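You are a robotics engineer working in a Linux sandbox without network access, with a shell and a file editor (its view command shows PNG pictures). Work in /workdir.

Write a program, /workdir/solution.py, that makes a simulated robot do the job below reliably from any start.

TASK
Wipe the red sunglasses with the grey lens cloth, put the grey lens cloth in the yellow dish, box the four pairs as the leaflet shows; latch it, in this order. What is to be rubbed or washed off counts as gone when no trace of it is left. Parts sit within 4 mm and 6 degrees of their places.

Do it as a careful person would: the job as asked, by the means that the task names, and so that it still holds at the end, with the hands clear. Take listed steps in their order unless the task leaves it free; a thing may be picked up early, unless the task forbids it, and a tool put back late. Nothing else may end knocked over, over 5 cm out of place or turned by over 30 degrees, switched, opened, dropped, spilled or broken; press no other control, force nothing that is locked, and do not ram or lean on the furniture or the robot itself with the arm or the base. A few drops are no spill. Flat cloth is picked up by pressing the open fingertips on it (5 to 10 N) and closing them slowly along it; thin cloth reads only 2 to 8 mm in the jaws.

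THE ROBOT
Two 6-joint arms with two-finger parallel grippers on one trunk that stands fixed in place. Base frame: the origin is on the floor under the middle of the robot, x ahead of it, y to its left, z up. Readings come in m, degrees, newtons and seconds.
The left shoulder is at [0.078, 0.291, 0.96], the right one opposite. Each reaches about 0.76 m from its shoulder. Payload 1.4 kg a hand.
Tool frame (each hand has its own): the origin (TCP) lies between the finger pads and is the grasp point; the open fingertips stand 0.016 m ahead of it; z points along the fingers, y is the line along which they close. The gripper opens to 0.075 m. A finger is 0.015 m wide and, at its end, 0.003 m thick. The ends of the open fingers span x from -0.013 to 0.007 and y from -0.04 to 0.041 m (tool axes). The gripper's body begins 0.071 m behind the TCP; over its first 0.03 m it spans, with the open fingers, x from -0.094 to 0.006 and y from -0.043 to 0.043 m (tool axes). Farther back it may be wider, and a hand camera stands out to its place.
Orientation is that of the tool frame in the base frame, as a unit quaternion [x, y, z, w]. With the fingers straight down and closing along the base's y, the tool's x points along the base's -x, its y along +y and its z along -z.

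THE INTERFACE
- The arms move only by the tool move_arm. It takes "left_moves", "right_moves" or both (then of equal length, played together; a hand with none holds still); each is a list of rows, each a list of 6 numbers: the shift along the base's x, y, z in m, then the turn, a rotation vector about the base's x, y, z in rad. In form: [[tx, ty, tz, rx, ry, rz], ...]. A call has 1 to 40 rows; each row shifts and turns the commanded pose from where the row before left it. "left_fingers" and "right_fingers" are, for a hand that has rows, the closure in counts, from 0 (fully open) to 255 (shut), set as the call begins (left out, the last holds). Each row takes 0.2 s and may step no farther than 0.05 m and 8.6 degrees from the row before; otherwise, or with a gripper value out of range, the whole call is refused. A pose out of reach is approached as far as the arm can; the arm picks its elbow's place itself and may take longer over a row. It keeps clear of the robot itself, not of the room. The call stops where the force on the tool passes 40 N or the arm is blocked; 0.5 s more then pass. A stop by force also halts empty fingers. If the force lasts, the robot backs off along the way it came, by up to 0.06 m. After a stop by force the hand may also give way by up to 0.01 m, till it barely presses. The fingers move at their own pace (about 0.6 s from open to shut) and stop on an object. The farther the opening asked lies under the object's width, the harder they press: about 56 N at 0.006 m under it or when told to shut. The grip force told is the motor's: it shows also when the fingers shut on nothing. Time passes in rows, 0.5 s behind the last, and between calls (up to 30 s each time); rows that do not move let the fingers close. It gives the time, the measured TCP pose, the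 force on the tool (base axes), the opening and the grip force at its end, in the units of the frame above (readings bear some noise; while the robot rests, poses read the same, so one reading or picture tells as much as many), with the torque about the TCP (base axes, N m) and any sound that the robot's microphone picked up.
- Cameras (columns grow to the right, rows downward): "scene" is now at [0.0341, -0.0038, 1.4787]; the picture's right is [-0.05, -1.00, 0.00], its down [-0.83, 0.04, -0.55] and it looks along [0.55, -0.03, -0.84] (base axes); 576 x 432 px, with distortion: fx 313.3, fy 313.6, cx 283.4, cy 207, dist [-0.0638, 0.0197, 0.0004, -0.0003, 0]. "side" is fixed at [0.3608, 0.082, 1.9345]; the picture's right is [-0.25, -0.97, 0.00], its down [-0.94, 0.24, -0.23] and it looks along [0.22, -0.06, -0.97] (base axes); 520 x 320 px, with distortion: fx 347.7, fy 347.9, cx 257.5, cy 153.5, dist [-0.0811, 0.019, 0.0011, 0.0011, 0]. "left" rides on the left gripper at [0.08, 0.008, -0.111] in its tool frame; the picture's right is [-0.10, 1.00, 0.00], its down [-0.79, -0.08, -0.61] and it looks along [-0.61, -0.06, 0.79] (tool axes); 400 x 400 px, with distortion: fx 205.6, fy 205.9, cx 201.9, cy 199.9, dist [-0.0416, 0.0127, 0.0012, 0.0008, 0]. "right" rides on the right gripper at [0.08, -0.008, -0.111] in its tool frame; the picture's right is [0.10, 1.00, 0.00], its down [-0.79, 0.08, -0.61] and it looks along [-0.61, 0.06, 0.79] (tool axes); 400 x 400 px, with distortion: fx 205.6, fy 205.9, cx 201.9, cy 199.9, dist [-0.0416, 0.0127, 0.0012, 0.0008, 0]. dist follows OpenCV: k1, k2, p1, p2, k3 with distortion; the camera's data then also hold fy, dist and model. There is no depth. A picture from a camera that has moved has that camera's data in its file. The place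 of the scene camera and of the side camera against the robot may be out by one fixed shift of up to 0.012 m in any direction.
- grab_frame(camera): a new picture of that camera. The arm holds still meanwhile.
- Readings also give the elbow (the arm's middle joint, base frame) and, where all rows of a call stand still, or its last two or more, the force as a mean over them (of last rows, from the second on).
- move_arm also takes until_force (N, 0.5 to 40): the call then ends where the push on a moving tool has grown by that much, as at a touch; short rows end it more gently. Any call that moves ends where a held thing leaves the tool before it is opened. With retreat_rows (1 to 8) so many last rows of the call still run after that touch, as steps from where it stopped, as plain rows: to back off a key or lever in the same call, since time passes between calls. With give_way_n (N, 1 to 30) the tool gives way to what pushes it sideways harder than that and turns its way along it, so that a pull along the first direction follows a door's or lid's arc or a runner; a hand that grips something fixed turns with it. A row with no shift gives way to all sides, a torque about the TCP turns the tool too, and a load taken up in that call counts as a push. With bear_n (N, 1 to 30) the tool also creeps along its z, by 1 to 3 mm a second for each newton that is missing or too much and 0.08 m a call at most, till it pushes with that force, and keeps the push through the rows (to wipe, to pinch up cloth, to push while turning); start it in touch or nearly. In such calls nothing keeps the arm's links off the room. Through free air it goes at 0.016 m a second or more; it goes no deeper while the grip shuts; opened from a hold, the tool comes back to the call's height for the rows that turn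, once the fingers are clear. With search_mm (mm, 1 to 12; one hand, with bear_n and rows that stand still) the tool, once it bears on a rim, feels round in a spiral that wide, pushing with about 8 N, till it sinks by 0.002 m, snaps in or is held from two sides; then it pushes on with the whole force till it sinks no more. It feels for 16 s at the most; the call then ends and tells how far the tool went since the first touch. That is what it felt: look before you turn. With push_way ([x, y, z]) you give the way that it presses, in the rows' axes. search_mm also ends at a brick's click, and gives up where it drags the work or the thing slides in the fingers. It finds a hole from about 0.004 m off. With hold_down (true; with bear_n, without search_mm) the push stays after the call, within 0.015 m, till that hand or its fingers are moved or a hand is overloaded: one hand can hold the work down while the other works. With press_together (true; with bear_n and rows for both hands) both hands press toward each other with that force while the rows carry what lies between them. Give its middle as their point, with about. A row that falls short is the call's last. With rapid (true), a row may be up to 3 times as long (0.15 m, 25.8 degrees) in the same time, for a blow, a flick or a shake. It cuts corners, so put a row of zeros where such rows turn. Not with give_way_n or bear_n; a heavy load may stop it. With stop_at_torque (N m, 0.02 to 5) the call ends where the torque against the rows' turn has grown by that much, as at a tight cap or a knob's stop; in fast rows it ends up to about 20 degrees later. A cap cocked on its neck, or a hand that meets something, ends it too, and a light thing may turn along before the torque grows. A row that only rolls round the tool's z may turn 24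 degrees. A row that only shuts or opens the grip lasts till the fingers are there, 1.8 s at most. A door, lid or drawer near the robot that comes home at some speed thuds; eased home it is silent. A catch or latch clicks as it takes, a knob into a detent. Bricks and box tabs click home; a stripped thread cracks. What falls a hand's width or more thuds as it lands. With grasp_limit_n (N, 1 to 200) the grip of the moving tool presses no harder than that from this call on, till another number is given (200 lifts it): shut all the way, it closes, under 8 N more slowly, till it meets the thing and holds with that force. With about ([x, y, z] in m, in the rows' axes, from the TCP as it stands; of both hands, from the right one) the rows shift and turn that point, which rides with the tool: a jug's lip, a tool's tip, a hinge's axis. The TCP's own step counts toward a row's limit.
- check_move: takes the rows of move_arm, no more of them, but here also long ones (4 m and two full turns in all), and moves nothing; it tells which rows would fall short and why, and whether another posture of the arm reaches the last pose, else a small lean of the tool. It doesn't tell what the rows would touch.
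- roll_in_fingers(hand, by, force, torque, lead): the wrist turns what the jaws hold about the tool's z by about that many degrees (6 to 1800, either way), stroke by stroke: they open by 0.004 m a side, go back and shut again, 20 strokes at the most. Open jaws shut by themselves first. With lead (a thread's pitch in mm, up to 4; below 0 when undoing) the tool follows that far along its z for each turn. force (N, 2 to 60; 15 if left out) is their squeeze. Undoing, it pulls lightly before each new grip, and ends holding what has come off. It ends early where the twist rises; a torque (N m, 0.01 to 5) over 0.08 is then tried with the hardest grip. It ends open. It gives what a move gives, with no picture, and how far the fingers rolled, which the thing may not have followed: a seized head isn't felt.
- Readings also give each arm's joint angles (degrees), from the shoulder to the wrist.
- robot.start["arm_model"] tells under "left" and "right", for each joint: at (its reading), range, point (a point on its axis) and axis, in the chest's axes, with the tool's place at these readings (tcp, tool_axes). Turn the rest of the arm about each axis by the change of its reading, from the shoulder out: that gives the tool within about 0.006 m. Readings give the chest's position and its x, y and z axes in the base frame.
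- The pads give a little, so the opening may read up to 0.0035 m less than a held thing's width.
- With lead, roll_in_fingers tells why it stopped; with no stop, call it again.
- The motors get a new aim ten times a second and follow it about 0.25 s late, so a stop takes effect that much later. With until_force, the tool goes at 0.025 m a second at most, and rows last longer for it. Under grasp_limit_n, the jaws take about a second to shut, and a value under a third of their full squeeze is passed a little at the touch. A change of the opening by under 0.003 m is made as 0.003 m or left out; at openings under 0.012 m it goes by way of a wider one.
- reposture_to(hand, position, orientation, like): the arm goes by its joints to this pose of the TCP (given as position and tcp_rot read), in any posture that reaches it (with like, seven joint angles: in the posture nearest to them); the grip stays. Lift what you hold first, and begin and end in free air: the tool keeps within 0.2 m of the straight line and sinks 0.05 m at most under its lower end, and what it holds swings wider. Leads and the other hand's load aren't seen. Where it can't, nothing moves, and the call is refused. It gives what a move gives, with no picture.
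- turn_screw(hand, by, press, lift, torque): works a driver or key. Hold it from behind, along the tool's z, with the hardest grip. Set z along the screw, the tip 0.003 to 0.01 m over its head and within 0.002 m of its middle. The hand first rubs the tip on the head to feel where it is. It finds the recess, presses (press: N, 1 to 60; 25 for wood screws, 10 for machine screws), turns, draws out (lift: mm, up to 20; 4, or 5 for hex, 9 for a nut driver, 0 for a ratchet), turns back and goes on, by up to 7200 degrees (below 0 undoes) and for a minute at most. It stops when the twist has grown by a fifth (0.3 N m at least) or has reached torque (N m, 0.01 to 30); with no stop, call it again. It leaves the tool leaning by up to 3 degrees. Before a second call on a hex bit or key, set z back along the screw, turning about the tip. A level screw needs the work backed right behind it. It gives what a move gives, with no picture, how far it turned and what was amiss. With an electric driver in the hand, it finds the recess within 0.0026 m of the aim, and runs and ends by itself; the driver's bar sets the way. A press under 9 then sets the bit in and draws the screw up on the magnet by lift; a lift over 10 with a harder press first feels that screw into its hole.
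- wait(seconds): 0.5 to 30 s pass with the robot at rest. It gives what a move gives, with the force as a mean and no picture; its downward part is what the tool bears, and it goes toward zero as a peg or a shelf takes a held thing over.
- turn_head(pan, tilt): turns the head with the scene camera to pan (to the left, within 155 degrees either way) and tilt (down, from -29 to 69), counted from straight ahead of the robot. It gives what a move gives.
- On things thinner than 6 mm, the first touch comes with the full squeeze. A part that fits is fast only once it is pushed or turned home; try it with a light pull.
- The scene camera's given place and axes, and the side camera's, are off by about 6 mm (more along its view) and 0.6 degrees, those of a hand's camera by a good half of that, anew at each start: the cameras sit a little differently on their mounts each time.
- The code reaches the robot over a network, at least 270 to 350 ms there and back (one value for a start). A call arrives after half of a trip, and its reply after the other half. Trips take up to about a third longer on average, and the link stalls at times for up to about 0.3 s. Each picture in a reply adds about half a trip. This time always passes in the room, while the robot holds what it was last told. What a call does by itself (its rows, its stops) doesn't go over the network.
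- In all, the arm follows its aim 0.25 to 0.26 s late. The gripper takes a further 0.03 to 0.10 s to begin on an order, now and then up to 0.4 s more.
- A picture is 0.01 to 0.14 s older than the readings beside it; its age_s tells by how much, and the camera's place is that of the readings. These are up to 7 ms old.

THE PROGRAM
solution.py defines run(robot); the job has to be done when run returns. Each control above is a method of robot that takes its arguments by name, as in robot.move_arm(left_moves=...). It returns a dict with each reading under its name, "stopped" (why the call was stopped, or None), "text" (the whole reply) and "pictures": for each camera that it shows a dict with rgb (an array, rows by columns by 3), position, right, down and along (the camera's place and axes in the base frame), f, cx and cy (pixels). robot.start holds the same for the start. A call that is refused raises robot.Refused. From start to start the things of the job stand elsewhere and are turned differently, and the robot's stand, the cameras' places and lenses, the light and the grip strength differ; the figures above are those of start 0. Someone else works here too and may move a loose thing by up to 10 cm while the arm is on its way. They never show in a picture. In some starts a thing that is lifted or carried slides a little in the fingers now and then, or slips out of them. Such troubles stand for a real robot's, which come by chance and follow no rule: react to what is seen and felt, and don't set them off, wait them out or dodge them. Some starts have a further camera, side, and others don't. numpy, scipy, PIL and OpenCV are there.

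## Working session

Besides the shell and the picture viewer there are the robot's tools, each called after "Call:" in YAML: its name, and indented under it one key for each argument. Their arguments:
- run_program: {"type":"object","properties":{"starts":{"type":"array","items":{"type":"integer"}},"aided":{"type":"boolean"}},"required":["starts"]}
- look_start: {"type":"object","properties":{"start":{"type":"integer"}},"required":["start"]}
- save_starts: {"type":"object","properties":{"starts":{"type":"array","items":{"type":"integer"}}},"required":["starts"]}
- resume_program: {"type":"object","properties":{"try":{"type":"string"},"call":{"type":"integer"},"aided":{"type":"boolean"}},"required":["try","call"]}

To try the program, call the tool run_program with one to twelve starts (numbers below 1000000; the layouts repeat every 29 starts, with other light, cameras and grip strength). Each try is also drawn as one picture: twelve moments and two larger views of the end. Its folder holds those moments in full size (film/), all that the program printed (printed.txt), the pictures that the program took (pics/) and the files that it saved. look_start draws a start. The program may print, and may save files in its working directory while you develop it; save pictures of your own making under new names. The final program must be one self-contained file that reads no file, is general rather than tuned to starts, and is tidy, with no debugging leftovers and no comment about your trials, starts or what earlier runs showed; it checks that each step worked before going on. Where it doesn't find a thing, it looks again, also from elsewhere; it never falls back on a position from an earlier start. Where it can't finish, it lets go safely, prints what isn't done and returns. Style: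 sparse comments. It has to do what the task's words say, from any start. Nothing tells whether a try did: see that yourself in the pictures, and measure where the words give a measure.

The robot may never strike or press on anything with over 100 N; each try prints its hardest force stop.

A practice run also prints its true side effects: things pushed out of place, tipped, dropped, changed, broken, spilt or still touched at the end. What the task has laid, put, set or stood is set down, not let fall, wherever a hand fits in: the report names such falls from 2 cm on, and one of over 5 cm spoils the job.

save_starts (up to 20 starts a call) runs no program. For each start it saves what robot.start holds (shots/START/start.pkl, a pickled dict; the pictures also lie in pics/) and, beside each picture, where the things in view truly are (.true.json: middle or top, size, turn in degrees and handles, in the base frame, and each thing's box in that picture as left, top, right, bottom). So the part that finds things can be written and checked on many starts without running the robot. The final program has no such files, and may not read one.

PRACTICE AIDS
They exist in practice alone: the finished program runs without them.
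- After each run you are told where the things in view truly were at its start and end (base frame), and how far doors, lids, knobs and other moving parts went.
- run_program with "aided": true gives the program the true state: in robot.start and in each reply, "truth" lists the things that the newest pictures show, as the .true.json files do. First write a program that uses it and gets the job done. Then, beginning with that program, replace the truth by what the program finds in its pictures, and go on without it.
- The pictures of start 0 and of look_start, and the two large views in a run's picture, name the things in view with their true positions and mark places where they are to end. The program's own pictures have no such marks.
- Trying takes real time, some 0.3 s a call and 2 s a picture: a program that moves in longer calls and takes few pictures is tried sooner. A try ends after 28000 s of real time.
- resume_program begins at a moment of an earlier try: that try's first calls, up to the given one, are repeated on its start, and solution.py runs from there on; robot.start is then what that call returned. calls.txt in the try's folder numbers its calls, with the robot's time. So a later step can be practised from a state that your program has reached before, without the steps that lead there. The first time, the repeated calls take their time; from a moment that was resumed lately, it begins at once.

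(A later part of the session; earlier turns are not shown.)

```bash
cd /workdir && cat src/f_job.py | head -520
```

```text
CLOTH = "cloth"
TIP = shift(-0.002, 0, -0.014)
FOOT, SEAT = -0.004, -0.0155
FOLDED = np.radians([83.5, 88.5])
GRASPS = [(30, 0), (24, 0), (18, 0), (12, 0), (6, 0), (0, 0), (0, 6), (0, 12), (0, 18), (0, 24), (0, 32)]
PINCHES = [(0, 0), (0, 0), (0.02, -0.02), (-0.04, 0), (-0.04, -0.04), (0, -0.05), (-0.08, -0.02)]
ALONG = np.array([(20, 33), (64, 33), (64, 24), (20, 24), (22, 16), (64, 16), (62, 8), (28, 8)]) / 1000
ACROSS = np.array([(21, 34), (25, 9), (34, 7), (32, 35), (43, 35), (43, 7), (54, 7), (54, 35), (64, 33), (64, 9)]) / 1000


def raised(goal, height):
    """A far pose lifted, and leaned so that it stays in reach."""
    return shift(-0.14 * height, 0, height) @ goal @ turn("y", -110 * height)


def withdrawn(T, distance):
    """The pose lifted within the plane of the jaws."""
    return pose(distance * unit(UP - T[2, 1] * T[:3, 1])) @ T


def vantage(arm, target, distance, yaw=0.0, least=0):
    """The steepest pose in reach from which the hand's camera sees the target beside its fingers."""
    for pitch in range(least, 70, 3):
        goal = hand(target, yaw, pitch) @ pose(-np.array([0.08, 0, -0.111]) - distance * np.array([-0.28, 0, 0.96]))
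        if arm.reaches(goal, 50):
            return goal
    raise Failed("the %s hand can't look at %s" % (arm.side, np.round(target, 2)))


def reaching(arm, point):
    """The steepest pose with the fingertips at a point out on the desk; leaning more, the camera would touch."""
    x, y = point[:2] - arm.points[0, :2]
    for pitch in range(28, 48):
        goal = hand(point, np.degrees(np.arctan2(y, x)), pitch) @ TIP
        if arm.reaches(shift(z=0.025) @ goal, 31):
            return goal


def in_slot(pair, height, tilt):
    """A pair's place in the box's frame, raised by height and tilted forward about its foot."""
    foot = shift(SLOTS[pair.colour] + SEAT - pair.bridge[0] + FOOT, 0, BOX_FLOOR + height)
    return foot @ turn("y", -tilt) @ shift(-FOOT)


class Job:
    def __init__(self, robot):
        self.robot = robot
        self.left, self.right = self.arms = Arm(robot, "left"), Arm(robot, "right")
        self.left.other, self.right.other = self.right, self.left
        self.scene = Scene(self.arms)
        self.pairs = {colour: Pair(colour) for colour in ("green", "orange", "white", "red")}
        self.cloth = None

    # Looking

    def picture(self, camera):
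        return View(self.robot.grab_frame(camera=camera)["pictures"][camera])

    def look(self, arm, update=True):
        view = self.picture(arm.side)
        mask_gripper(view, arm.mount, arm.width)
        view.pose = arm.tcp @ arm.mount
        if update:
            self.scene.update(arm, view)
            show(self, view, 'scene')  #D
        return view

    def look_at_box(self, arm):
        view = self.look(arm)
        if not view.box_seen:
            raise Failed("the box doesn't show as it should")
        return view

    def home_in(self, arm, goal, within, point=(0, 0, 0)):
        """Corrects the hand till a picture shows it at a goal that is given in the box's frame."""
        for _ in range(4):
            self.look(arm)
            P('   home', mm(weights(goal, point) @ gap(goal, inv(self.scene.box) @ arm.tcp)))  #D
            if arm.is_at(self.scene.box @ goal, 1.5 * within, point):
                return
            arm.settle(self.scene.box @ goal, within, point)

    def nearest(self, point):
        return self.left if apply(inv(self.scene.box), point)[1] > 0 else self.right

    def find_box(self):
        for pan in (None, 0, 25, -25):
            if pan is not None:
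                self.robot.turn_head(pan=pan, tilt=52)
            place, miss = scan(self.picture("scene"), box_marks(), [0.48, 0, 0.75, 0], [0.16, 0.28, 0.56])
            P('box scan', place, miss)  #D
            if miss < 0.5:
                self.scene.assume([0, 1, 3], place[[0, 1, 3]], [0.012, 0.012, 0.03])
                return place
        raise Failed("the box wasn't found")

    def survey(self):
        for arm in self.arms:
            self.park(arm)
        place = self.find_box()
        self.scene.assume([4, 5, 2, 6], place, [0.012, 0.012, 0.012, 0.03])
        for arm in self.arms:
            s, mounts, seen = arm.sign, [], False
            for goal in (hand([0, s * 0.05, 0.15], -s * 20, 25), hand([-0.01, 0, 0.10], -s * 90, 30)):
                arm.go(self.scene.box @ goal, hold=5)
                view = self.picture(arm.side)
                mounts.append(fit_mount(view, arm))
                P('mount', mounts[-1][1], mm(mounts[-1][0][:3, 3]))  #D
                arm.mount = max(mounts, key=lambda mount: mount[1])[0]
                mask_gripper(view, arm.mount, arm.width)
                self.scene.update(arm, view)
                show(self, view, 'scene')  #D
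                seen |= view.box_seen
            if not seen:
                raise Failed("the %s camera doesn't show the box" % arm.side)
            self.sweep(arm, [pair for pair in self.pairs.values() if pair.pose is None])
        self.park(self.left)

    def spot(self, pair, view, centre, spans):
        for block in ([-BOX_X, -BOX_Y, 0, BOX_X, BOX_Y, BOX_TOP], BOX_WALLS[-1]):
            mask(view, apply(self.scene.box, corners(block)))
        place, _ = scan(view, {pair.colour: pair.tubes()[::2, :3]}, [*centre[:2], *self.scene.x[[2, 6]]], spans)
        fit = pair.locate(view, flat(place), LYING)
        show(self, view, 'spot', pair)  #D
        if fit and fit.count > 50:
            pair.pose = fit.pose
            return True
        return False

    def sweep(self, arm, pairs, x=-0.05, y=0.28, swing=0.64):
        """Looks down on one half of the board; tells whether all these pairs were found there."""
        arm.go(self.scene.board @ hand([x, arm.sign * y, 0.15], 0, 3 + 250 * (x + 0.05)), hold=5)
        view = self.look(arm)
        return all([self.spot(pair, view, arm.tcp[:3, 3], [0.12, 0.2, swing]) for pair in pairs])

    def find(self, pair):
        """Takes a close look at a pair on the board, and seeks it anew if it isn't where it was."""
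        sweeps = [(arm, x, y) for x, y in ((-0.05, 0.28), (0.03, 0.36)) for arm in self.arms]
        for _ in range(4):
            if pair.pose is not None:
                arm, middle = self.nearest(pair.pose[:3, 3]), apply(pair.pose, [0.03, 0, 0.03])
                arm.go(vantage(arm, middle, 0.2), hold=5, width=None if arm.held else OPEN)
                view = self.look(arm)
                fit = pair.locate(view, flat([*pair.pose[:2, 3], self.scene.x[2], rotvec(pair.pose)[2]]), LYING)
                show(self, view, 'near', pair)  #D
                if fit and fit.count > 50:
                    pair.pose = fit.pose
                    return arm
                if self.spot(pair, view, middle, [0.14, 0.14, np.pi]):
                    continue
                sweeps.sort(key=lambda sweep: sweep[0] is not arm)
            if not any(self.sweep(arm, [pair], x, y, np.pi) for arm, x, y in sweeps):
                break
        raise Failed("the %s pair wasn't found" % pair.colour)

    def check_hold(self, arm, spreads):
        pair, view = arm.held, self.look(arm)
        fit = pair.locate(view, view.pose @ inv(arm.mount) @ pair.in_hand, spreads, self.scene.box)
        show(self, view, 'held', pair)  #D
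        if not fit:
            raise Failed("the %s pair doesn't show in the hand" % pair.colour)
        P('   in hand change', err(inv(pair.in_hand), inv(arm.mount @ inv(view.pose) @ fit.pose)))  #D
        pair.in_hand = arm.mount @ inv(view.pose) @ fit.pose

    def inspect(self, arm, folds=None):
        """Measures the pair that the other hand holds out."""
        pair, view = arm.other.held, self.look(arm, False)
        fit = pair.locate(view, pair.pose, OFFERED, folds=folds)
        show(self, view, 'inspect', pair)  #D
        if not fit:
            raise Failed("the %s pair doesn't show where it is held" % pair.colour)
        P('    ', err(pair.pose, fit.pose))  #D
        pair.pose, pair.folds = fit.pose, np.clip(fit.folds, 0, FOLDED)

    # Taking and putting back

    def park(self, arm):
        arm.go(hand([0.28, arm.sign * 0.36, 0.97]), speed=0.2, hold=4)

    def seize(self, arm, pair, goal, opening):
        P('grasp err', err(goal, arm.tcp))  #D
        if norm(gap(goal, arm.tcp)[:3]) < 0.006:
            arm.grip(0, hold=6, grasp_limit_n=25)
        P('width', arm.width)  #D
        if not 0.0015 < arm.width < 0.008:
            arm.grip(opening)
            raise Failed("the bridge of the %s pair wasn't caught" % pair.colour)
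        arm.held = pair

    def take(self, pair, arm, height):
        s, opening = arm.sign, pair.opening if pair.folds.max() > 1 else 0.03
        for pitch, twist in GRASPS:
            twist = pair.swung(turn("z", s * twist))
            grasp = twist @ pair.grasp(s, pitch, height)
            if arm.reaches(shift(z=0.06) @ pair.pose @ grasp):
                break
        else:
            raise Failed("the %s pair is out of reach" % pair.colour)
        P('grasp', pitch, rotvec(twist))  #D
        arm.go(shift(z=0.07) @ pair.pose @ grasp, shift(z=0.035) @ pair.pose @ grasp, width=opening, hold=4)
        view = self.look(arm)
        fit = pair.locate(view, pair.pose, LYING)
        show(self, view, 'last', pair)  #D
        if not fit or norm(gap(pair.pose, fit.pose)[:2]) > 0.012:
            raise Failed("the %s pair has been moved" % pair.colour)
        pair.pose = flat([*blend(pair.pose, fit.pose, 0.7)[:2, 3], self.scene.x[2], rotvec(fit.pose)[2]])
        arm.settle(shift(z=0.024) @ pair.pose @ grasp, opening / 10)
        arm.creep(pair.pose @ grasp)
        arm.settle(pair.pose @ grasp, 0.0015)
        self.seize(arm, pair, pair.pose @ grasp, opening)
        pair.home = pair.pose @ twist
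        pair.in_hand = inv(arm.tcp) @ pair.home
        arm.go(shift(z=0.06) @ arm.tcp, speed=0.08, hold=4)
        self.check_hold(arm, SEIZED)

    def put_back(self, arm):
        pair = arm.held
        if arm.tcp[2, 3] > self.scene.x[2] + 0.2:
            arm.go(hand([0.36, arm.sign * 0.14, 0.99], -arm.sign * 85, 42), hold=0)
        arm.go(shift(z=0.06) @ pair.home @ inv(pair.in_hand), hold=5)
        with suppress(Failed):
            self.check_hold(arm, HELD)
        arm.go(shift(z=0.006) @ pair.home @ inv(pair.in_hand), within=0.002, speed=0.05)
        arm.go(shift(z=-0.001) @ pair.home @ inv(pair.in_hand), speed=0.02)
        pair.pose, arm.held = pair.home, None
        arm.grip(0.02, hold=4)
        arm.go(shift(z=0.07) @ arm.tcp, speed=0.08, hold=0)

    # The cloth

    def pinch(self, arm, goal):
        arm.go(shift(z=0.025) @ goal, width=0.024, within=0.004, speed=0.1)
        arm.go(goal, speed=0.05, learn=False)
        arm.push([-0.7, 0, -5])
        P('pinch', goal[:3, 3], err(goal, arm.tcp), arm.force)  #D
        arm.grip(0.013, hold=1)
        arm.grip(0, hold=3, grasp_limit_n=200)
        P('   width', arm.width)  #D
        arm.go(raised(goal, 0.11 if arm.width > EMPTY else 0.03), speed=0.05, learn=False)
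        return arm.width > EMPTY

    def fetch_cloth(self, arm):
        """The cloth doesn't show in the pictures, so it is felt for, first behind the board to the right of the box."""
        if self.cloth is None:
            self.cloth = apply(self.scene.board, [BOARD_X + 0.118, -BOX_Y - 0.077, -0.002])
        goals = [reaching(arm, self.cloth + [x, y, 0]) for x, y in PINCHES]
        for k, goal in enumerate(goal for goal in goals if goal is not None):
            if k == 0:
                arm.go(shift(x=-0.04) @ raised(goal, 0.1), hold=0, width=0.024)
            if self.pinch(arm, goal):
                arm.held = CLOTH
                arm.go(hand([0.40, arm.sign * 0.25, 1.03], -arm.sign * 20, 25))
                return
        raise Failed("no cloth was felt")

    def lay_cloth(self, arm, point):
        goal = reaching(arm, point + 0.01 * UP)
        if goal is None:
            raise Failed("the place for the cloth is out of reach")
        arm.go(raised(goal, 0.11), hold=0)
        arm.go(goal, speed=0.05)
        P('laid', err(goal, arm.tcp), arm.width)  #D
        self.cloth, arm.held = point, None
        arm.grip(0.04, hold=5)
        arm.go(shift(x=-0.02) @ raised(goal, 0.12), speed=0.06)
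        arm.grip(0, hold=4)
        if arm.width > EMPTY:
            arm.held = CLOTH
            raise Failed("the cloth clings to the fingers")
        self.park(arm)

    def over_lens(self, y, z, height, pitch=18):
        return self.pairs["red"].pose @ pose(lens_points(y, z)) @ turn("y", -90) @ hand(UP * height, 0, pitch) @ TIP

    def rub(self, side, strokes):
        pair, wiper, holder = self.pairs["red"], self.right, self.left
        wiper.go(self.over_lens(0, 0.04, 0.06), hold=5)
        self.inspect(wiper)
        in_hand = inv(holder.tcp) @ pair.pose
        L0 = holder.tcp  #D
        wiper.go(self.over_lens(side * 0.04, 0.032, 0.04), hold=0)
        wiper.go(*(self.over_lens(side * y, z, -0.006) for y, z in [(0.04, 0.025), *strokes]), speed=0.04, hold=0, learn=False)
        P('rub', side, mm(apply(inv(pair.pose) @ wiper.tcp, [.002, 0, .014])), err(L0, holder.tcp), wiper.width, holder.width)  #D
        wiper.go(self.over_lens(side * 0.04, 0.02, 0.035), speed=0.06, hold=0, learn=False)
        pair.pose = holder.tcp @ in_hand

    def smudged(self):
        """The sides whose lens stays bright somewhere in every view, though the dark hand is mirrored all over it."""
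        pair, wiper = self.pairs["red"], self.right
        (points, inside), layers = lens_map(), []
        across = np.array([-0.088, -0.054, -0.02, 0.02, 0.054, 0.088])
        for y, z, pitch in [(y, 0.032, 14) for y in across] + [(-y, 0.046, 3) for y in across]:
            while pitch < 20 and wiper.solve(self.over_lens(y, z, 0.024, pitch - 1), READY)[1] > 0.0005:
                pitch += 1
            wiper.go(self.over_lens(y, z, 0.024, pitch))
            view = self.look(wiper, False)
            fit = pair.fit(view, pair.pose, pair.folds, OFFERED, None)
            layers.append(sample(view.rgb, view.project(apply(inv(view.pose) @ fit.pose, points))))
        pickle.dump(layers, open('layers%d.pkl' % self.robot.n, 'wb'))  #D
        rim = np.percentile(np.median(layers, axis=0) @ TONES["red"], 95)
        marks = ndimage.binary_opening((np.min(layers, axis=0)[..., 1] > 0.4 * rim) & inside, np.ones((3, 3)))
        P('smudges', rim, [marks[points[..., 1] * side > 0].sum() for side in (1, -1)])  #D
        return [side for side in (1, -1) if marks[points[..., 1] * side > 0].any()]

    def wipe(self):
        pair, wiper, holder = self.pairs["red"], self.right, self.left
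        if not wiper.held:
            self.fetch_cloth(wiper)
        self.find(pair)
        self.take(pair, holder, 0.003)
        shown = hand([0.34, 0.03, 1.0], -80, 68, 85) @ inv(pair.grasp(1, 30))
        holder.go(hand([0.38, 0.13, 0.98], -85, 40, 25), shown @ inv(pair.in_hand), hold=5)
        pair.pose = holder.tcp @ pair.in_hand
        wiper.go(hand([0.40, -0.25, 1.03], 20, 25), self.over_lens(0, 0.02, 0.12), hold=0)
        sides = [1, -1]
        for _ in range(3):
            for strokes in (ALONG, ACROSS):
                for side in sides:
                    self.rub(side, strokes)
            sides = self.smudged()
            if not sides:
                break
        else:
            print("Not sure: something on the red pair's lenses still looks like a mark, and doesn't rub off.")
        wiper.go(self.over_lens(0, 0.02, 0.13), hand([0.34, -0.2, 1.05], 60, 45))
        self.put_back(holder)

    def hand_over(self):
        giver, taker, tip = self.right, self.left, np.array([0.34, 0, 1.1])
        taker.go(hand(tip + [0, 0.13, -0.04], -85, 78), width=OPEN)
        giver.go(hand(tip, 85, 80) @ TIP, within=0.003)
        for offset in ([0, 0.018, -0.045], [0, 0.03, -0.055], [0, 0.005, -0.05], [0, 0.04, -0.025]):
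            taker.go(hand(tip + offset, -85, 78), speed=0.08, within=0.003)
            taker.grip(0, hold=5, grasp_limit_n=200)
            P('handover', offset, taker.width, giver.width)  #D
            if EMPTY < taker.width < 0.004:
                giver.held, taker.held = None, CLOTH
                giver.grip(0.02)
                giver.go(giver.tcp @ shift(z=-0.09), speed=0.08)
                self.park(giver)
                return
            taker.grip(OPEN)
        raise Failed("the cloth didn't pass from hand to hand")

    def find_dish(self):
        arm, height = self.left, self.scene.x[2]
        arm.go(hand([0.30, 0.34, 1.0], -10, 20))
        view = self.picture("scene")
        self.scene.register(view)
        show(self, view, 'register')  #D
        dish = dish_middle(view, height)
        P('dish', dish)  #D
        for y in (0.2, 0.32, 0.44, 0.26):
            aim = apply(self.scene.board, [0.2, y, 0]) if dish is None else dish
            goal = reaching(arm, aim - [0.02, 0, 0])
            if goal is not None:
                arm.go(shift(x=-0.04) @ raised(goal, 0.16), hold=5)
                dish = dish_middle(self.look(arm), height)
                P('dish', dish)  #D
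                if dish is not None and norm(dish - aim) < 0.02:
                    return dish
        raise Failed("the yellow dish wasn't found in reach")

    def put_cloth_away(self):
        if not (self.left.held or self.right.held):
            self.fetch_cloth(self.nearest(self.cloth))
        if self.right.held:
            self.hand_over()
        self.lay_cloth(self.left, self.find_dish())

    # Folding and boxing

    def fold(self, holder):
        """With the temples upward, the other hand's fingertip sweeps them shut, the inner one first."""
        pair, pusher, s = holder.held, holder.other, holder.sign
        shown = hand([0.30, -s * 0.01, 1.12], -s * 92, 90, -s * 83) @ inv(pair.grasp(s, 30)) @ inv(pair.in_hand)
        shown[0, 3] += 0.304 - apply(shown, [0, 0, -0.11])[0]
        holder.go(hand([0.34, s * 0.15, 1.0], -s * 80, 45, -s * 20), shown, hold=5)
        pair.pose = holder.tcp @ pair.in_hand
        lean = turn("x", -s * 42) @ turn("y", -10) @ turn("z", 180)
        hinge = np.array(pair.shape["temple"][:3]) / 1000

        def at(side, degrees, back=0.0, off=0.0):
            p = (hinge + rot(-UP * np.radians(degrees)) @ [0.047, 0.008 + off, -0.004]) * [1, side, 1]
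            spin = side * (80 - 0.45 * degrees if side == s else 20 - 0.22 * degrees)
            return pair.pose @ pose(p) @ lean @ turn("z", spin) @ shift(z=-back)

        watch = pair.pose @ shift(0.075, 0, 0.03) @ lean @ shift(z=-0.085)
        pusher.go(watch @ shift(z=-0.06), watch, hold=5, width=0)
        self.inspect(pusher)
        for k, side in ((1, 1), (0, -1)):
            shut = np.degrees(FOLDED[k])
            for overshoot in (5, 10, 14):
                if pair.folds[k] > FOLDED[k] - np.radians(4):
                    break
                pusher.go(at(side, 0, 0.07, 0.02), at(side, 0, 0, 0.02), speed=0.1)
                pusher.go(*(at(side, a) for a in np.linspace(0, shut + overshoot, 8)), speed=0.06)
                P('pushed', err(at(side, shut + overshoot), pusher.tcp), pusher.force, holder.force)  #D
                pusher.go(at(side, shut, 0, 0.02), at(side, shut, 0.07, 0.03), watch, speed=0.1, hold=5)
                self.inspect(pusher, [np.where(np.arange(2) == k, a, pair.folds) for a in np.linspace(FOLDED[k], 0, 5)])
            if pair.folds[k] < FOLDED[k] - np.radians(6):
                raise Failed("a temple of the %s pair doesn't fold" % pair.colour)
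        pusher.go(watch @ shift(z=-0.06), speed=0.2, hold=0)
        self.park(pusher)
        holder.go(hand([0.32, s * 0.08, 1.02], -s * 90, 55, -s * 30), hold=0)

    def over_slot(self, pair, height=0.0, tilt=0.0):
        return self.scene.box @ in_slot(pair, height, tilt)

    def least_tilt(self, arm, pair):
        """The least forward tilt of a pair in its slot with which the arm reaches and its wrist clears the lid."""
        lid = inv(self.scene.box @ LID_PIVOT @ turn("y", 10))
        for tilt in range(25):
            goal = self.over_slot(pair, 0, tilt) @ inv(pair.in_hand)
            if arm.reaches(goal) and apply(lid @ goal, arm.bulge(arm.solve(goal, READY)[0]))[:, 0].max() < -0.011:
                return tilt
        raise Failed("the %s slot is out of reach" % pair.colour)

    def stow(self, arm):
        pair, s = arm.held, arm.sign
        arm.go(self.scene.box @ shift(-0.02, s * 0.17, 0.09) @ inv(pair.in_hand), hold=5)
        self.check_hold(arm, HELD)
        tilt = self.least_tilt(arm, pair)
        P('tilt', tilt)  #D
        arm.go(*(self.over_slot(pair, h, tilt + more) @ inv(pair.in_hand) for h, more in ((0.07, 4), (0.04, 2))), hold=5)
        self.look_at_box(arm)
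        self.home_in(arm, in_slot(pair, 0.03, tilt) @ inv(pair.in_hand), 0.0016, apply(pair.in_hand, [FOOT, 0, 0]))
        self.set_down(arm, tilt)

    def set_down(self, arm, tilt):
        pair = arm.held
        goal, foot = in_slot(pair, 0, tilt) @ inv(pair.in_hand), apply(pair.in_hand, [FOOT, 0, 0])
        for _ in range(4):
            arm.creep(shift(z=0.004) @ self.scene.box @ goal, foot)
            self.home_in(arm, shift(z=0.004) @ goal, 0.0009, foot)
            arm.creep(self.scene.box @ goal, foot, 0.02)
            error = apply(inv(self.scene.box) @ arm.tcp, foot) - apply(goal, foot)
            P('down', mm(error), truth(self, pair.colour))  #D
            if norm(error[:2]) < 0.0014 and error[2] < 0.0035:
                break
        if norm(error) > 0.007:
            raise Failed("the %s pair doesn't go down into its slot" % pair.colour)
        arm.held, pair.boxed_by = None, arm
        arm.grip(pair.opening, hold=4)
        if tilt > 3:
            arm.creep(displaced(arm.tcp, [0.0007 * tilt, 0, 0.002, 0, -0.004 * tilt, 0]), speed=0.02)
        arm.creep(withdrawn(arm.tcp, 0.025))
        arm.go(shift(min(0, 0.01 - SLOTS[pair.colour]), 0, 0.045) @ arm.tcp, hold=0)

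    def misplaced(self, pair):
        """Measures a boxed pair; tells how far it is off its place, as a share of 4 mm and of 6 degrees."""
        arm = pair.boxed_by
        target = apply(self.scene.box, [min(SLOTS[pair.colour] + SEAT, 0.015), 0, 0.04])
        arm.go(vantage(arm, target, 0.19, -arm.sign * 15, 21), width=OPEN, hold=5)
        view = self.look_at_box(arm)
        for tilt in (0, 18, -18):
            fit = pair.locate(view, self.over_slot(pair, 0, tilt), SEATED, self.scene.box)
            show(self, view, 'stowed', pair)  #D
            if fit:
                pair.pose, error = fit.pose, gap(self.over_slot(pair) @ shift(z=0.022), fit.pose @ shift(z=0.022))
                P('   off', mm(error[:3]), np.degrees(error[3:]).round(1))  #D
                return max(norm(error[:3]) / 0.004, norm(error[3:]) / np.radians(6))
        raise Failed("the %s pair doesn't show in its slot" % pair.colour)

    def reseat(self, pair):
        arm = pair.boxed_by
        tilt = self.least_tilt(arm, pair)
        bridge = apply(inv(self.scene.box) @ pair.pose, pair.bridge)
        beside = bridge + [0, arm.sign * 0.006, 0]
        goal = withdrawn(pose(beside, in_slot(pair, 0, tilt) @ inv(pair.in_hand)), 0.006)
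        above = self.scene.box @ withdrawn(goal, 0.04)
        arm.go(shift(min(0, 0.01 - SLOTS[pair.colour]), 0, 0.03) @ above, above, width=pair.opening, hold=4)
        self.home_in(arm, withdrawn(goal, 0.022), 0.001)
        arm.creep(self.scene.box @ goal)
        self.seize(arm, pair, self.scene.box @ goal, pair.opening)
        caught = apply(inv(arm.tcp) @ self.scene.box, bridge) - apply(pair.in_hand, pair.bridge)
        pair.in_hand = pose(caught * [1, 0, 1]) @ pair.in_hand
        arm.creep(shift(z=0.006) @ arm.tcp)
        self.set_down(arm, tilt)

    def box_pair(self, pair):
        if not pair.boxed_by:
            arm = self.find(pair)
            self.take(pair, arm, 0.006)
            self.fold(arm)
            keep(self.robot, self, 'folded_' + pair.colour)  #D
            self.stow(arm)
        for allowed in (0.65, 0.7, 0.78, 0.85):
            if self.misplaced(pair) < allowed:
                self.park(pair.boxed_by)
                return
            self.reseat(pair)
        raise Failed("the %s pair doesn't sit in its place" % pair.colour)

    # Lid and clasp

    def shut_lid(self):
        """The open fingers straddle a side edge of the lid, draw it over and let it down."""
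        arm = self.left if self.scene.x[1] < -0.025 else self.right
        s, width = arm.sign, 0.058

        def at(degrees, depth):
            lid = self.scene.box @ LID_PIVOT @ turn("y", degrees)
            goal = hand(apply(lid, [-0.15, s * BOX_Y, 0]), -s * np.interp(degrees, [0, 40], [54, 62]), np.interp(degrees, [20, 70], [60, 78]))
            x, y, _ = s * lid[:3, 2] @ goal[:3, :3]
            return goal @ turn("z", -np.degrees(np.arctan2(x, y))) @ shift(-0.002, s * width / 2, depth - 0.016)

        if not self.scene.shut:
            arm.go(vantage(arm, apply(self.scene.box, [-0.02, 0, 0.04]), 0.22, -s * 30), width=width, hold=5)
            self.look_at_box(arm)
            arm.go(shift(x=-0.1) @ at(92, -0.04), at(92, -0.03), hold=5)
            arm.go(at(92, 0.05), speed=0.05, within=0.003)
            arm.go(at(75, 0.046), at(60, 0.04), at(45, 0.03), at(22, 0.02), at(12, 0.015), at(4, 0.01), speed=0.05, learn=False)
            arm.go(at(1.5, 0.002), shift(y=s * 0.02) @ at(1.5, 0), speed=0.01, learn=False)
            arm.go(at(10, -0.05))
            self.park(arm)
            self.note_lid()
        if not self.scene.shut:
```

```bash
cd /workdir && sed -n 520,700p src/f_job.py; cat src/dev.py; cat exp/box.py exp/full.py; cat tools/seat.py
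```

```text
        if not self.scene.shut:
            raise Failed("the lid is still open")

    def note_lid(self):
        """The lid is down once the coloured marks of the slots no longer show."""
        _, miss = scan(self.picture("scene"), box_marks(), self.scene.x[:4], [0.12, 0.12, 0.32])
        P('lid marks', miss)  #D
        self.scene.shut = miss > 0.5

    def latch(self):
        arm = self.left

        def at(degrees):
            return self.scene.box @ hand(apply(CLASP_PIVOT @ turn("y", degrees), [-0.004, 0, -0.025]), 0, 22, -90) @ TIP

        def view_clasp():
            arm.go(self.scene.box @ hand([-0.115, -0.005, 0.085], 0, 22, -90), width=0, hold=5)
            return self.look_at_box(arm)

        view_clasp()
        for overshoot in (6, 12, 20):
            arm.go(shift(z=0.008) @ at(90), speed=0.05, within=0.002)
            arm.go(*(at(a) for a in np.linspace(80, -overshoot, 7)), speed=0.025, learn=False, hold=4)
            arm.go(shift(-0.02, 0, 0.015) @ at(0), speed=0.05, hold=0)
            view = view_clasp()
            shut = clasp_is_shut(view, self.scene.box)
            show(self, view, 'clasp'); P(view.fit.x, lidtruth(self))  #D
            if shut:
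                return
        raise Failed("the clasp isn't shut")

    # Setbacks

    def clear_hands(self):
        """Backs both hands off, puts a held pair back on the board and parks the arms."""
        for arm in self.arms:
            if arm.held and arm.width < EMPTY:
                below = np.r_[arm.tcp[:2, 3], self.scene.x[2]]
                if arm.held is CLOTH:
                    self.cloth = below
                else:
                    arm.held.pose = pose(below, arm.held.home)
                arm.held = None
        for arm in sorted(self.arms, key=lambda arm: isinstance(arm.held, Pair)):
            with suppress(Failed):
                if arm.tcp[2, 3] < self.scene.x[2] + 0.1:
                    arm.go(shift(-0.01, 0, 0.06) @ arm.tcp @ turn("y", -5), speed=0.06, hold=0)
                else:
                    arm.go(arm.tcp @ shift(z=-0.05), speed=0.08, hold=0)
            if isinstance(arm.held, Pair):
                if arm.adrift:
                    arm.resync()
                self.put_back(arm)
            self.park(arm)
            if arm.adrift:
                arm.resync()

    def recover(self):
        self.clear_hands()
        if all(pair.boxed_by for pair in self.pairs.values()):
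            self.note_lid()
        if not self.scene.shut and self.right.mount is not None:
            self.find_box()
            arm = self.right if self.left.held else self.left
            arm.go(vantage(arm, apply(self.scene.box, [-0.02, 0, 0.04]), 0.22, -arm.sign * 30), width=OPEN, hold=5)
            self.look_at_box(arm)
            self.park(arm)

    def attempt(self, step, tries=4):
        for k in range(tries):
            try:
                if k:
                    self.recover()
                step()
                return True
            except (Failed, self.robot.Refused) as trouble:
                print("Setback:", trouble)
                P('SETBACK', self.robot.n, trouble, [l.strip().split(', ', 1)[-1] for l in traceback.format_exc().split('\n') if 'File' in l][1:])  #D
        return False

    def finish(self):
        self.clear_hands()
        for arm in self.arms:
            if arm.held is CLOTH:
                self.lay_cloth(arm, apply(self.scene.board, [BOARD_X + 0.07, arm.sign * 0.2, 0]))

    def steps(self):
        return [("finding the box", self.survey),
                ("wiping the red sunglasses", self.wipe),
                ("putting the cloth in the yellow dish", self.put_cloth_away),
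                *(("boxing the %s pair" % colour, partial(self.box_pair, pair)) for colour, pair in self.pairs.items()),
                ("shutting the lid", self.shut_lid),
                ("latching the clasp", self.latch)]


import pickle, time, os, copy, traceback
np.set_printoptions(precision=4, suppress=True, linewidth=200)
_OUT = open('out.txt', 'w')
def P(*a): print(*a, file=_OUT, flush=True)
def mm(v): return (np.asarray(v) * 1000).round(1)
def err(A, B):
    e = gap(A, B); return '%s mm %s deg' % (mm(e[:3]), np.degrees(e[3:]).round(1))
class Spy:
    def __init__(s, r, n0=0):
        s.r = r; s.start = r.start; s.Refused = r.Refused; s.n = n0; s.log = [dict(r.start, n=n0, call='start')]; s.truth = {}; s.job = None
        s.see(r.start)
        if 'left_position' not in s.start: s.start = dict(s.start, **s.wait(seconds=0.5))
        if 'arm_model' not in s.start: s.start = dict(s.start, arm_model=pickle.load(open('/workdir/shots/0/start.pkl', 'rb'))['arm_model'])
    def see(s, r):
        for t in r.get('truth') or []: s.truth[t['name']] = dict(t, n=s.n)
    def __getattr__(s, name):
        if name.startswith('_'): raise AttributeError(name)
        def f(**k):
            r = getattr(s.r, name)(**k); s.n += 1
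            s.log.append(dict(r, n=s.n, call=name, args=k)); s.see(r)
            for c, p in (r.get('pictures') or {}).items():
                cv2.imwrite('p%04d_%s.png' % (s.n, c), p['rgb'][:, :, ::-1]); p['n'] = s.n
            ex = [l for l in r['text'].split('\n') if l and not l.startswith(('left_', 'right_', 'chest', 'head', 'clock')) and 'joints allow' not in l]
            if name != 'grab_frame' and (ex or r.get('stopped')): P('   !', s.n, name, r.get('stopped'), *ex)
            return r
        return f
    def __reduce__(s): return (int, ())
    def dump(s): pickle.dump(s.log, open('log.pkl', 'wb'))
class _Pk(pickle.Pickler):
    def persistent_id(s, o):
        if isinstance(o, type) and _G.get(o.__name__) is o and o.__module__ == _Pk.__module__: return o.__name__
class _Up(pickle.Unpickler):
    def persistent_load(s, n): return _G[n]
_G = globals()
def keep(spy, obj, name):
    _Pk(open('state_%s.pkl' % name, 'wb')).dump((spy.n, obj)); P('== state', name, 'call', spy.n)
def show(job, view, tag, pair=None):
    r = job.robot; s = 2; fit = view.fit
    im = cv2.resize(np.clip(view.rgb, 0, 255).astype(np.uint8)[:, :, ::-1], None, fx=s, fy=s, interpolation=cv2.INTER_CUBIC)
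    im = (255 * (im / 255.) ** .7).astype(np.uint8)
    for (u, v), g, sh in zip(view.project(fit.edges[:, :3]), fit.good, fit.shown):
        if sh: cv2.circle(im, (int((u + .5) * s), int((v + .5) * s)), 1, (0, 255, 0) if g else (255, 0, 255), -1)
    cv2.imwrite('f%04d_%s.jpg' % (r.n, tag + (pair.colour if tag == 'spot' else '')), im)
    o = '%d %s %d/%.2f' % (r.n, tag, fit.count, fit.share)
    if hasattr(fit, 'surprise'): o += ' box %d/%d' % fit.box + ' surprise %s %s box %s' % (mm(fit.surprise[:3]), np.degrees(fit.surprise[3:6]).round(1), job.scene.x[:4])
    if tag == 'scene' and view.doubt > .001: o += ' DOUBT %s %s' % (view.doubt, view.box_missed)
    if getattr(fit, 'tries', 1) > 1: o += ' TRIES %d' % fit.tries
    if pair:
        T = inv(job.scene.box) @ fit.pose
        o += ' %s rel box %s %s folds %s' % (pair.colour, mm(T[:3, 3]), np.degrees(rotvec(T)).round(1), np.degrees(fit.folds).round())
        o += ' | ' + truth(job, pair.colour)
    P(o)
def truth(job, c):
    t = job.robot.truth; g = t.get(c + ' sunglasses'); b = t.get('sunglasses box')
    if not g or not b: return ''
    return 'TRUE(%d) %s yaw %.1f tilt %s folds %s' % (g['n'] - job.robot.n, mm(np.array(g['centre']) - b['centre'] + [0, 0, .016]), g['yaw'] + 90, g['tilt'], [(t.get('%s sunglasses %s temple' % (c, k)) or {}).get('now') for k in ('left', 'right')])
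def resume(robot, path):
    n, job = _Up(open('/workdir/runs/' + path, 'rb')).load(); r = Spy(robot, n)
    job.robot = job.left.robot = job.right.robot = r
    return r, job
def lidtruth(job):
    t = job.robot.truth; n = job.robot.n
    return ' '.join('%s(%d) %s' % (k.split()[-1], t[k]['n'] - n, t[k].get('now', (t[k]['centre'], t[k].get('yaw'), t[k].get('tilt')))) for k in ('sunglasses box lid', 'brass clasp', 'sunglasses box', 'padded display board') if k in t)

def drive(robot, path=None, first=0, last=99, skip=()):
    r, J = resume(robot, path) if path else (Spy(robot), None)
    try:
        J = J or Job(r)
        for k, (name, step) in list(enumerate(J.steps()))[first:last]:
            if k in skip: continue
            if not J.attempt(step): P('NOT DONE', name); break
            keep(r, J, 'step%d' % (k + 1))
        else: P('ALL DONE')
        J.finish(); J.picture('scene')
    except Exception: P(traceback.format_exc())
    finally: r.dump()
def run(robot): drive(robot, skip=(1, 2))
def run(robot): drive(robot)
import sys,re,glob
for d in sys.argv[1:]:
    print('##',d); o=''; on=False; nc=0
    for l in open(f'/workdir/runs/{d}/out.txt'):
        l=re.sub(r'\s+',' ',l).replace('[ ','[').replace(' ]',']').replace('. ',' ').replace('.]',']').strip()
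        if 'state folded' in l: on=True; o=''; nc=0
        if 'state step' in l: on=False
        if 'SETBACK' in l: print(o,l[:90]); o=''
        if not on: continue
        if l.startswith('creep'): nc+=1
        if l.startswith('tilt'): o+=l+' '
        if l.startswith('home'): o+='h'
        if l.startswith(('above','down','grasp err')): o+=' '+l[0]+re.search(r'\[.*?\]',l)[0]+' '
        if l.startswith('down') and 'TRUE' in l: tr=l.split(') ')[1].split('folds')[0]
        if l.startswith('width'): o+='w%.1f '%(1000*float(l.split()[1]))
        if ' stowed ' in l: m=re.match(r'(\d+) stowed (\S+) .*?(\w+) rel box.*?\|(.*)',l); st='%s %s %s %s'%(m[1],m[3],m[2],m[4].split(')')[-1].split('folds')[0])
        if l.startswith('off'): print(o,'c%d'%nc,globals().get('tr',''),'=>',st,l.replace(' mm','').replace(' deg','')); o='   '; nc=0; tr=''
```

```bash
cd /workdir; cat exp/sweep.py
```

```text
def run(robot):
    r, J = resume(robot, '042_start0/state_step1.pkl')
    try:
        arm, B = J.left, J.scene.box
        J.park(J.right)
        def snap(): J.picture('left')
        arm.go(B @ hand([-0.03, 0, 0.17], -90, 24), hold=4)
        for z in (0.17, 0.15, 0.13, 0.11, 0.09, 0.07, 0.055, 0.07, 0.09, 0.11, 0.13):
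            arm.go(B @ hand([-0.03, 0, z], -90, 24), hold=4); snap()
        for x in (-0.06, -0.09, -0.06, -0.03, -0.015, 0, 0.015):
            arm.go(B @ hand([x, 0, 0.13], -90, 24), hold=4); snap()
        for z in (0.11, 0.09, 0.07, 0.055):
            arm.go(B @ hand([0.005, 0, z], -90, 24), hold=4); snap()
        arm.go(B @ hand([-0.04, 0, 0.12], -90, 24), hold=4)
        q0 = arm.q.copy()
        for j, offs in ((0, (-4, -2, 0, 2, 4, 6, 4, 2, 0, -2)), (1, (-8, -4, 0, 3, 6, 3, 0)), (2, (-10, -5, 0, 5, 10, 5, 0))):
            for o in offs:
                q = q0.copy(); q[j] += np.radians(o)
                arm.follow(np.linspace(arm.q, q, 4)[1:], hold=4); snap()
    except Exception: P(traceback.format_exc())
    finally: r.dump()
```

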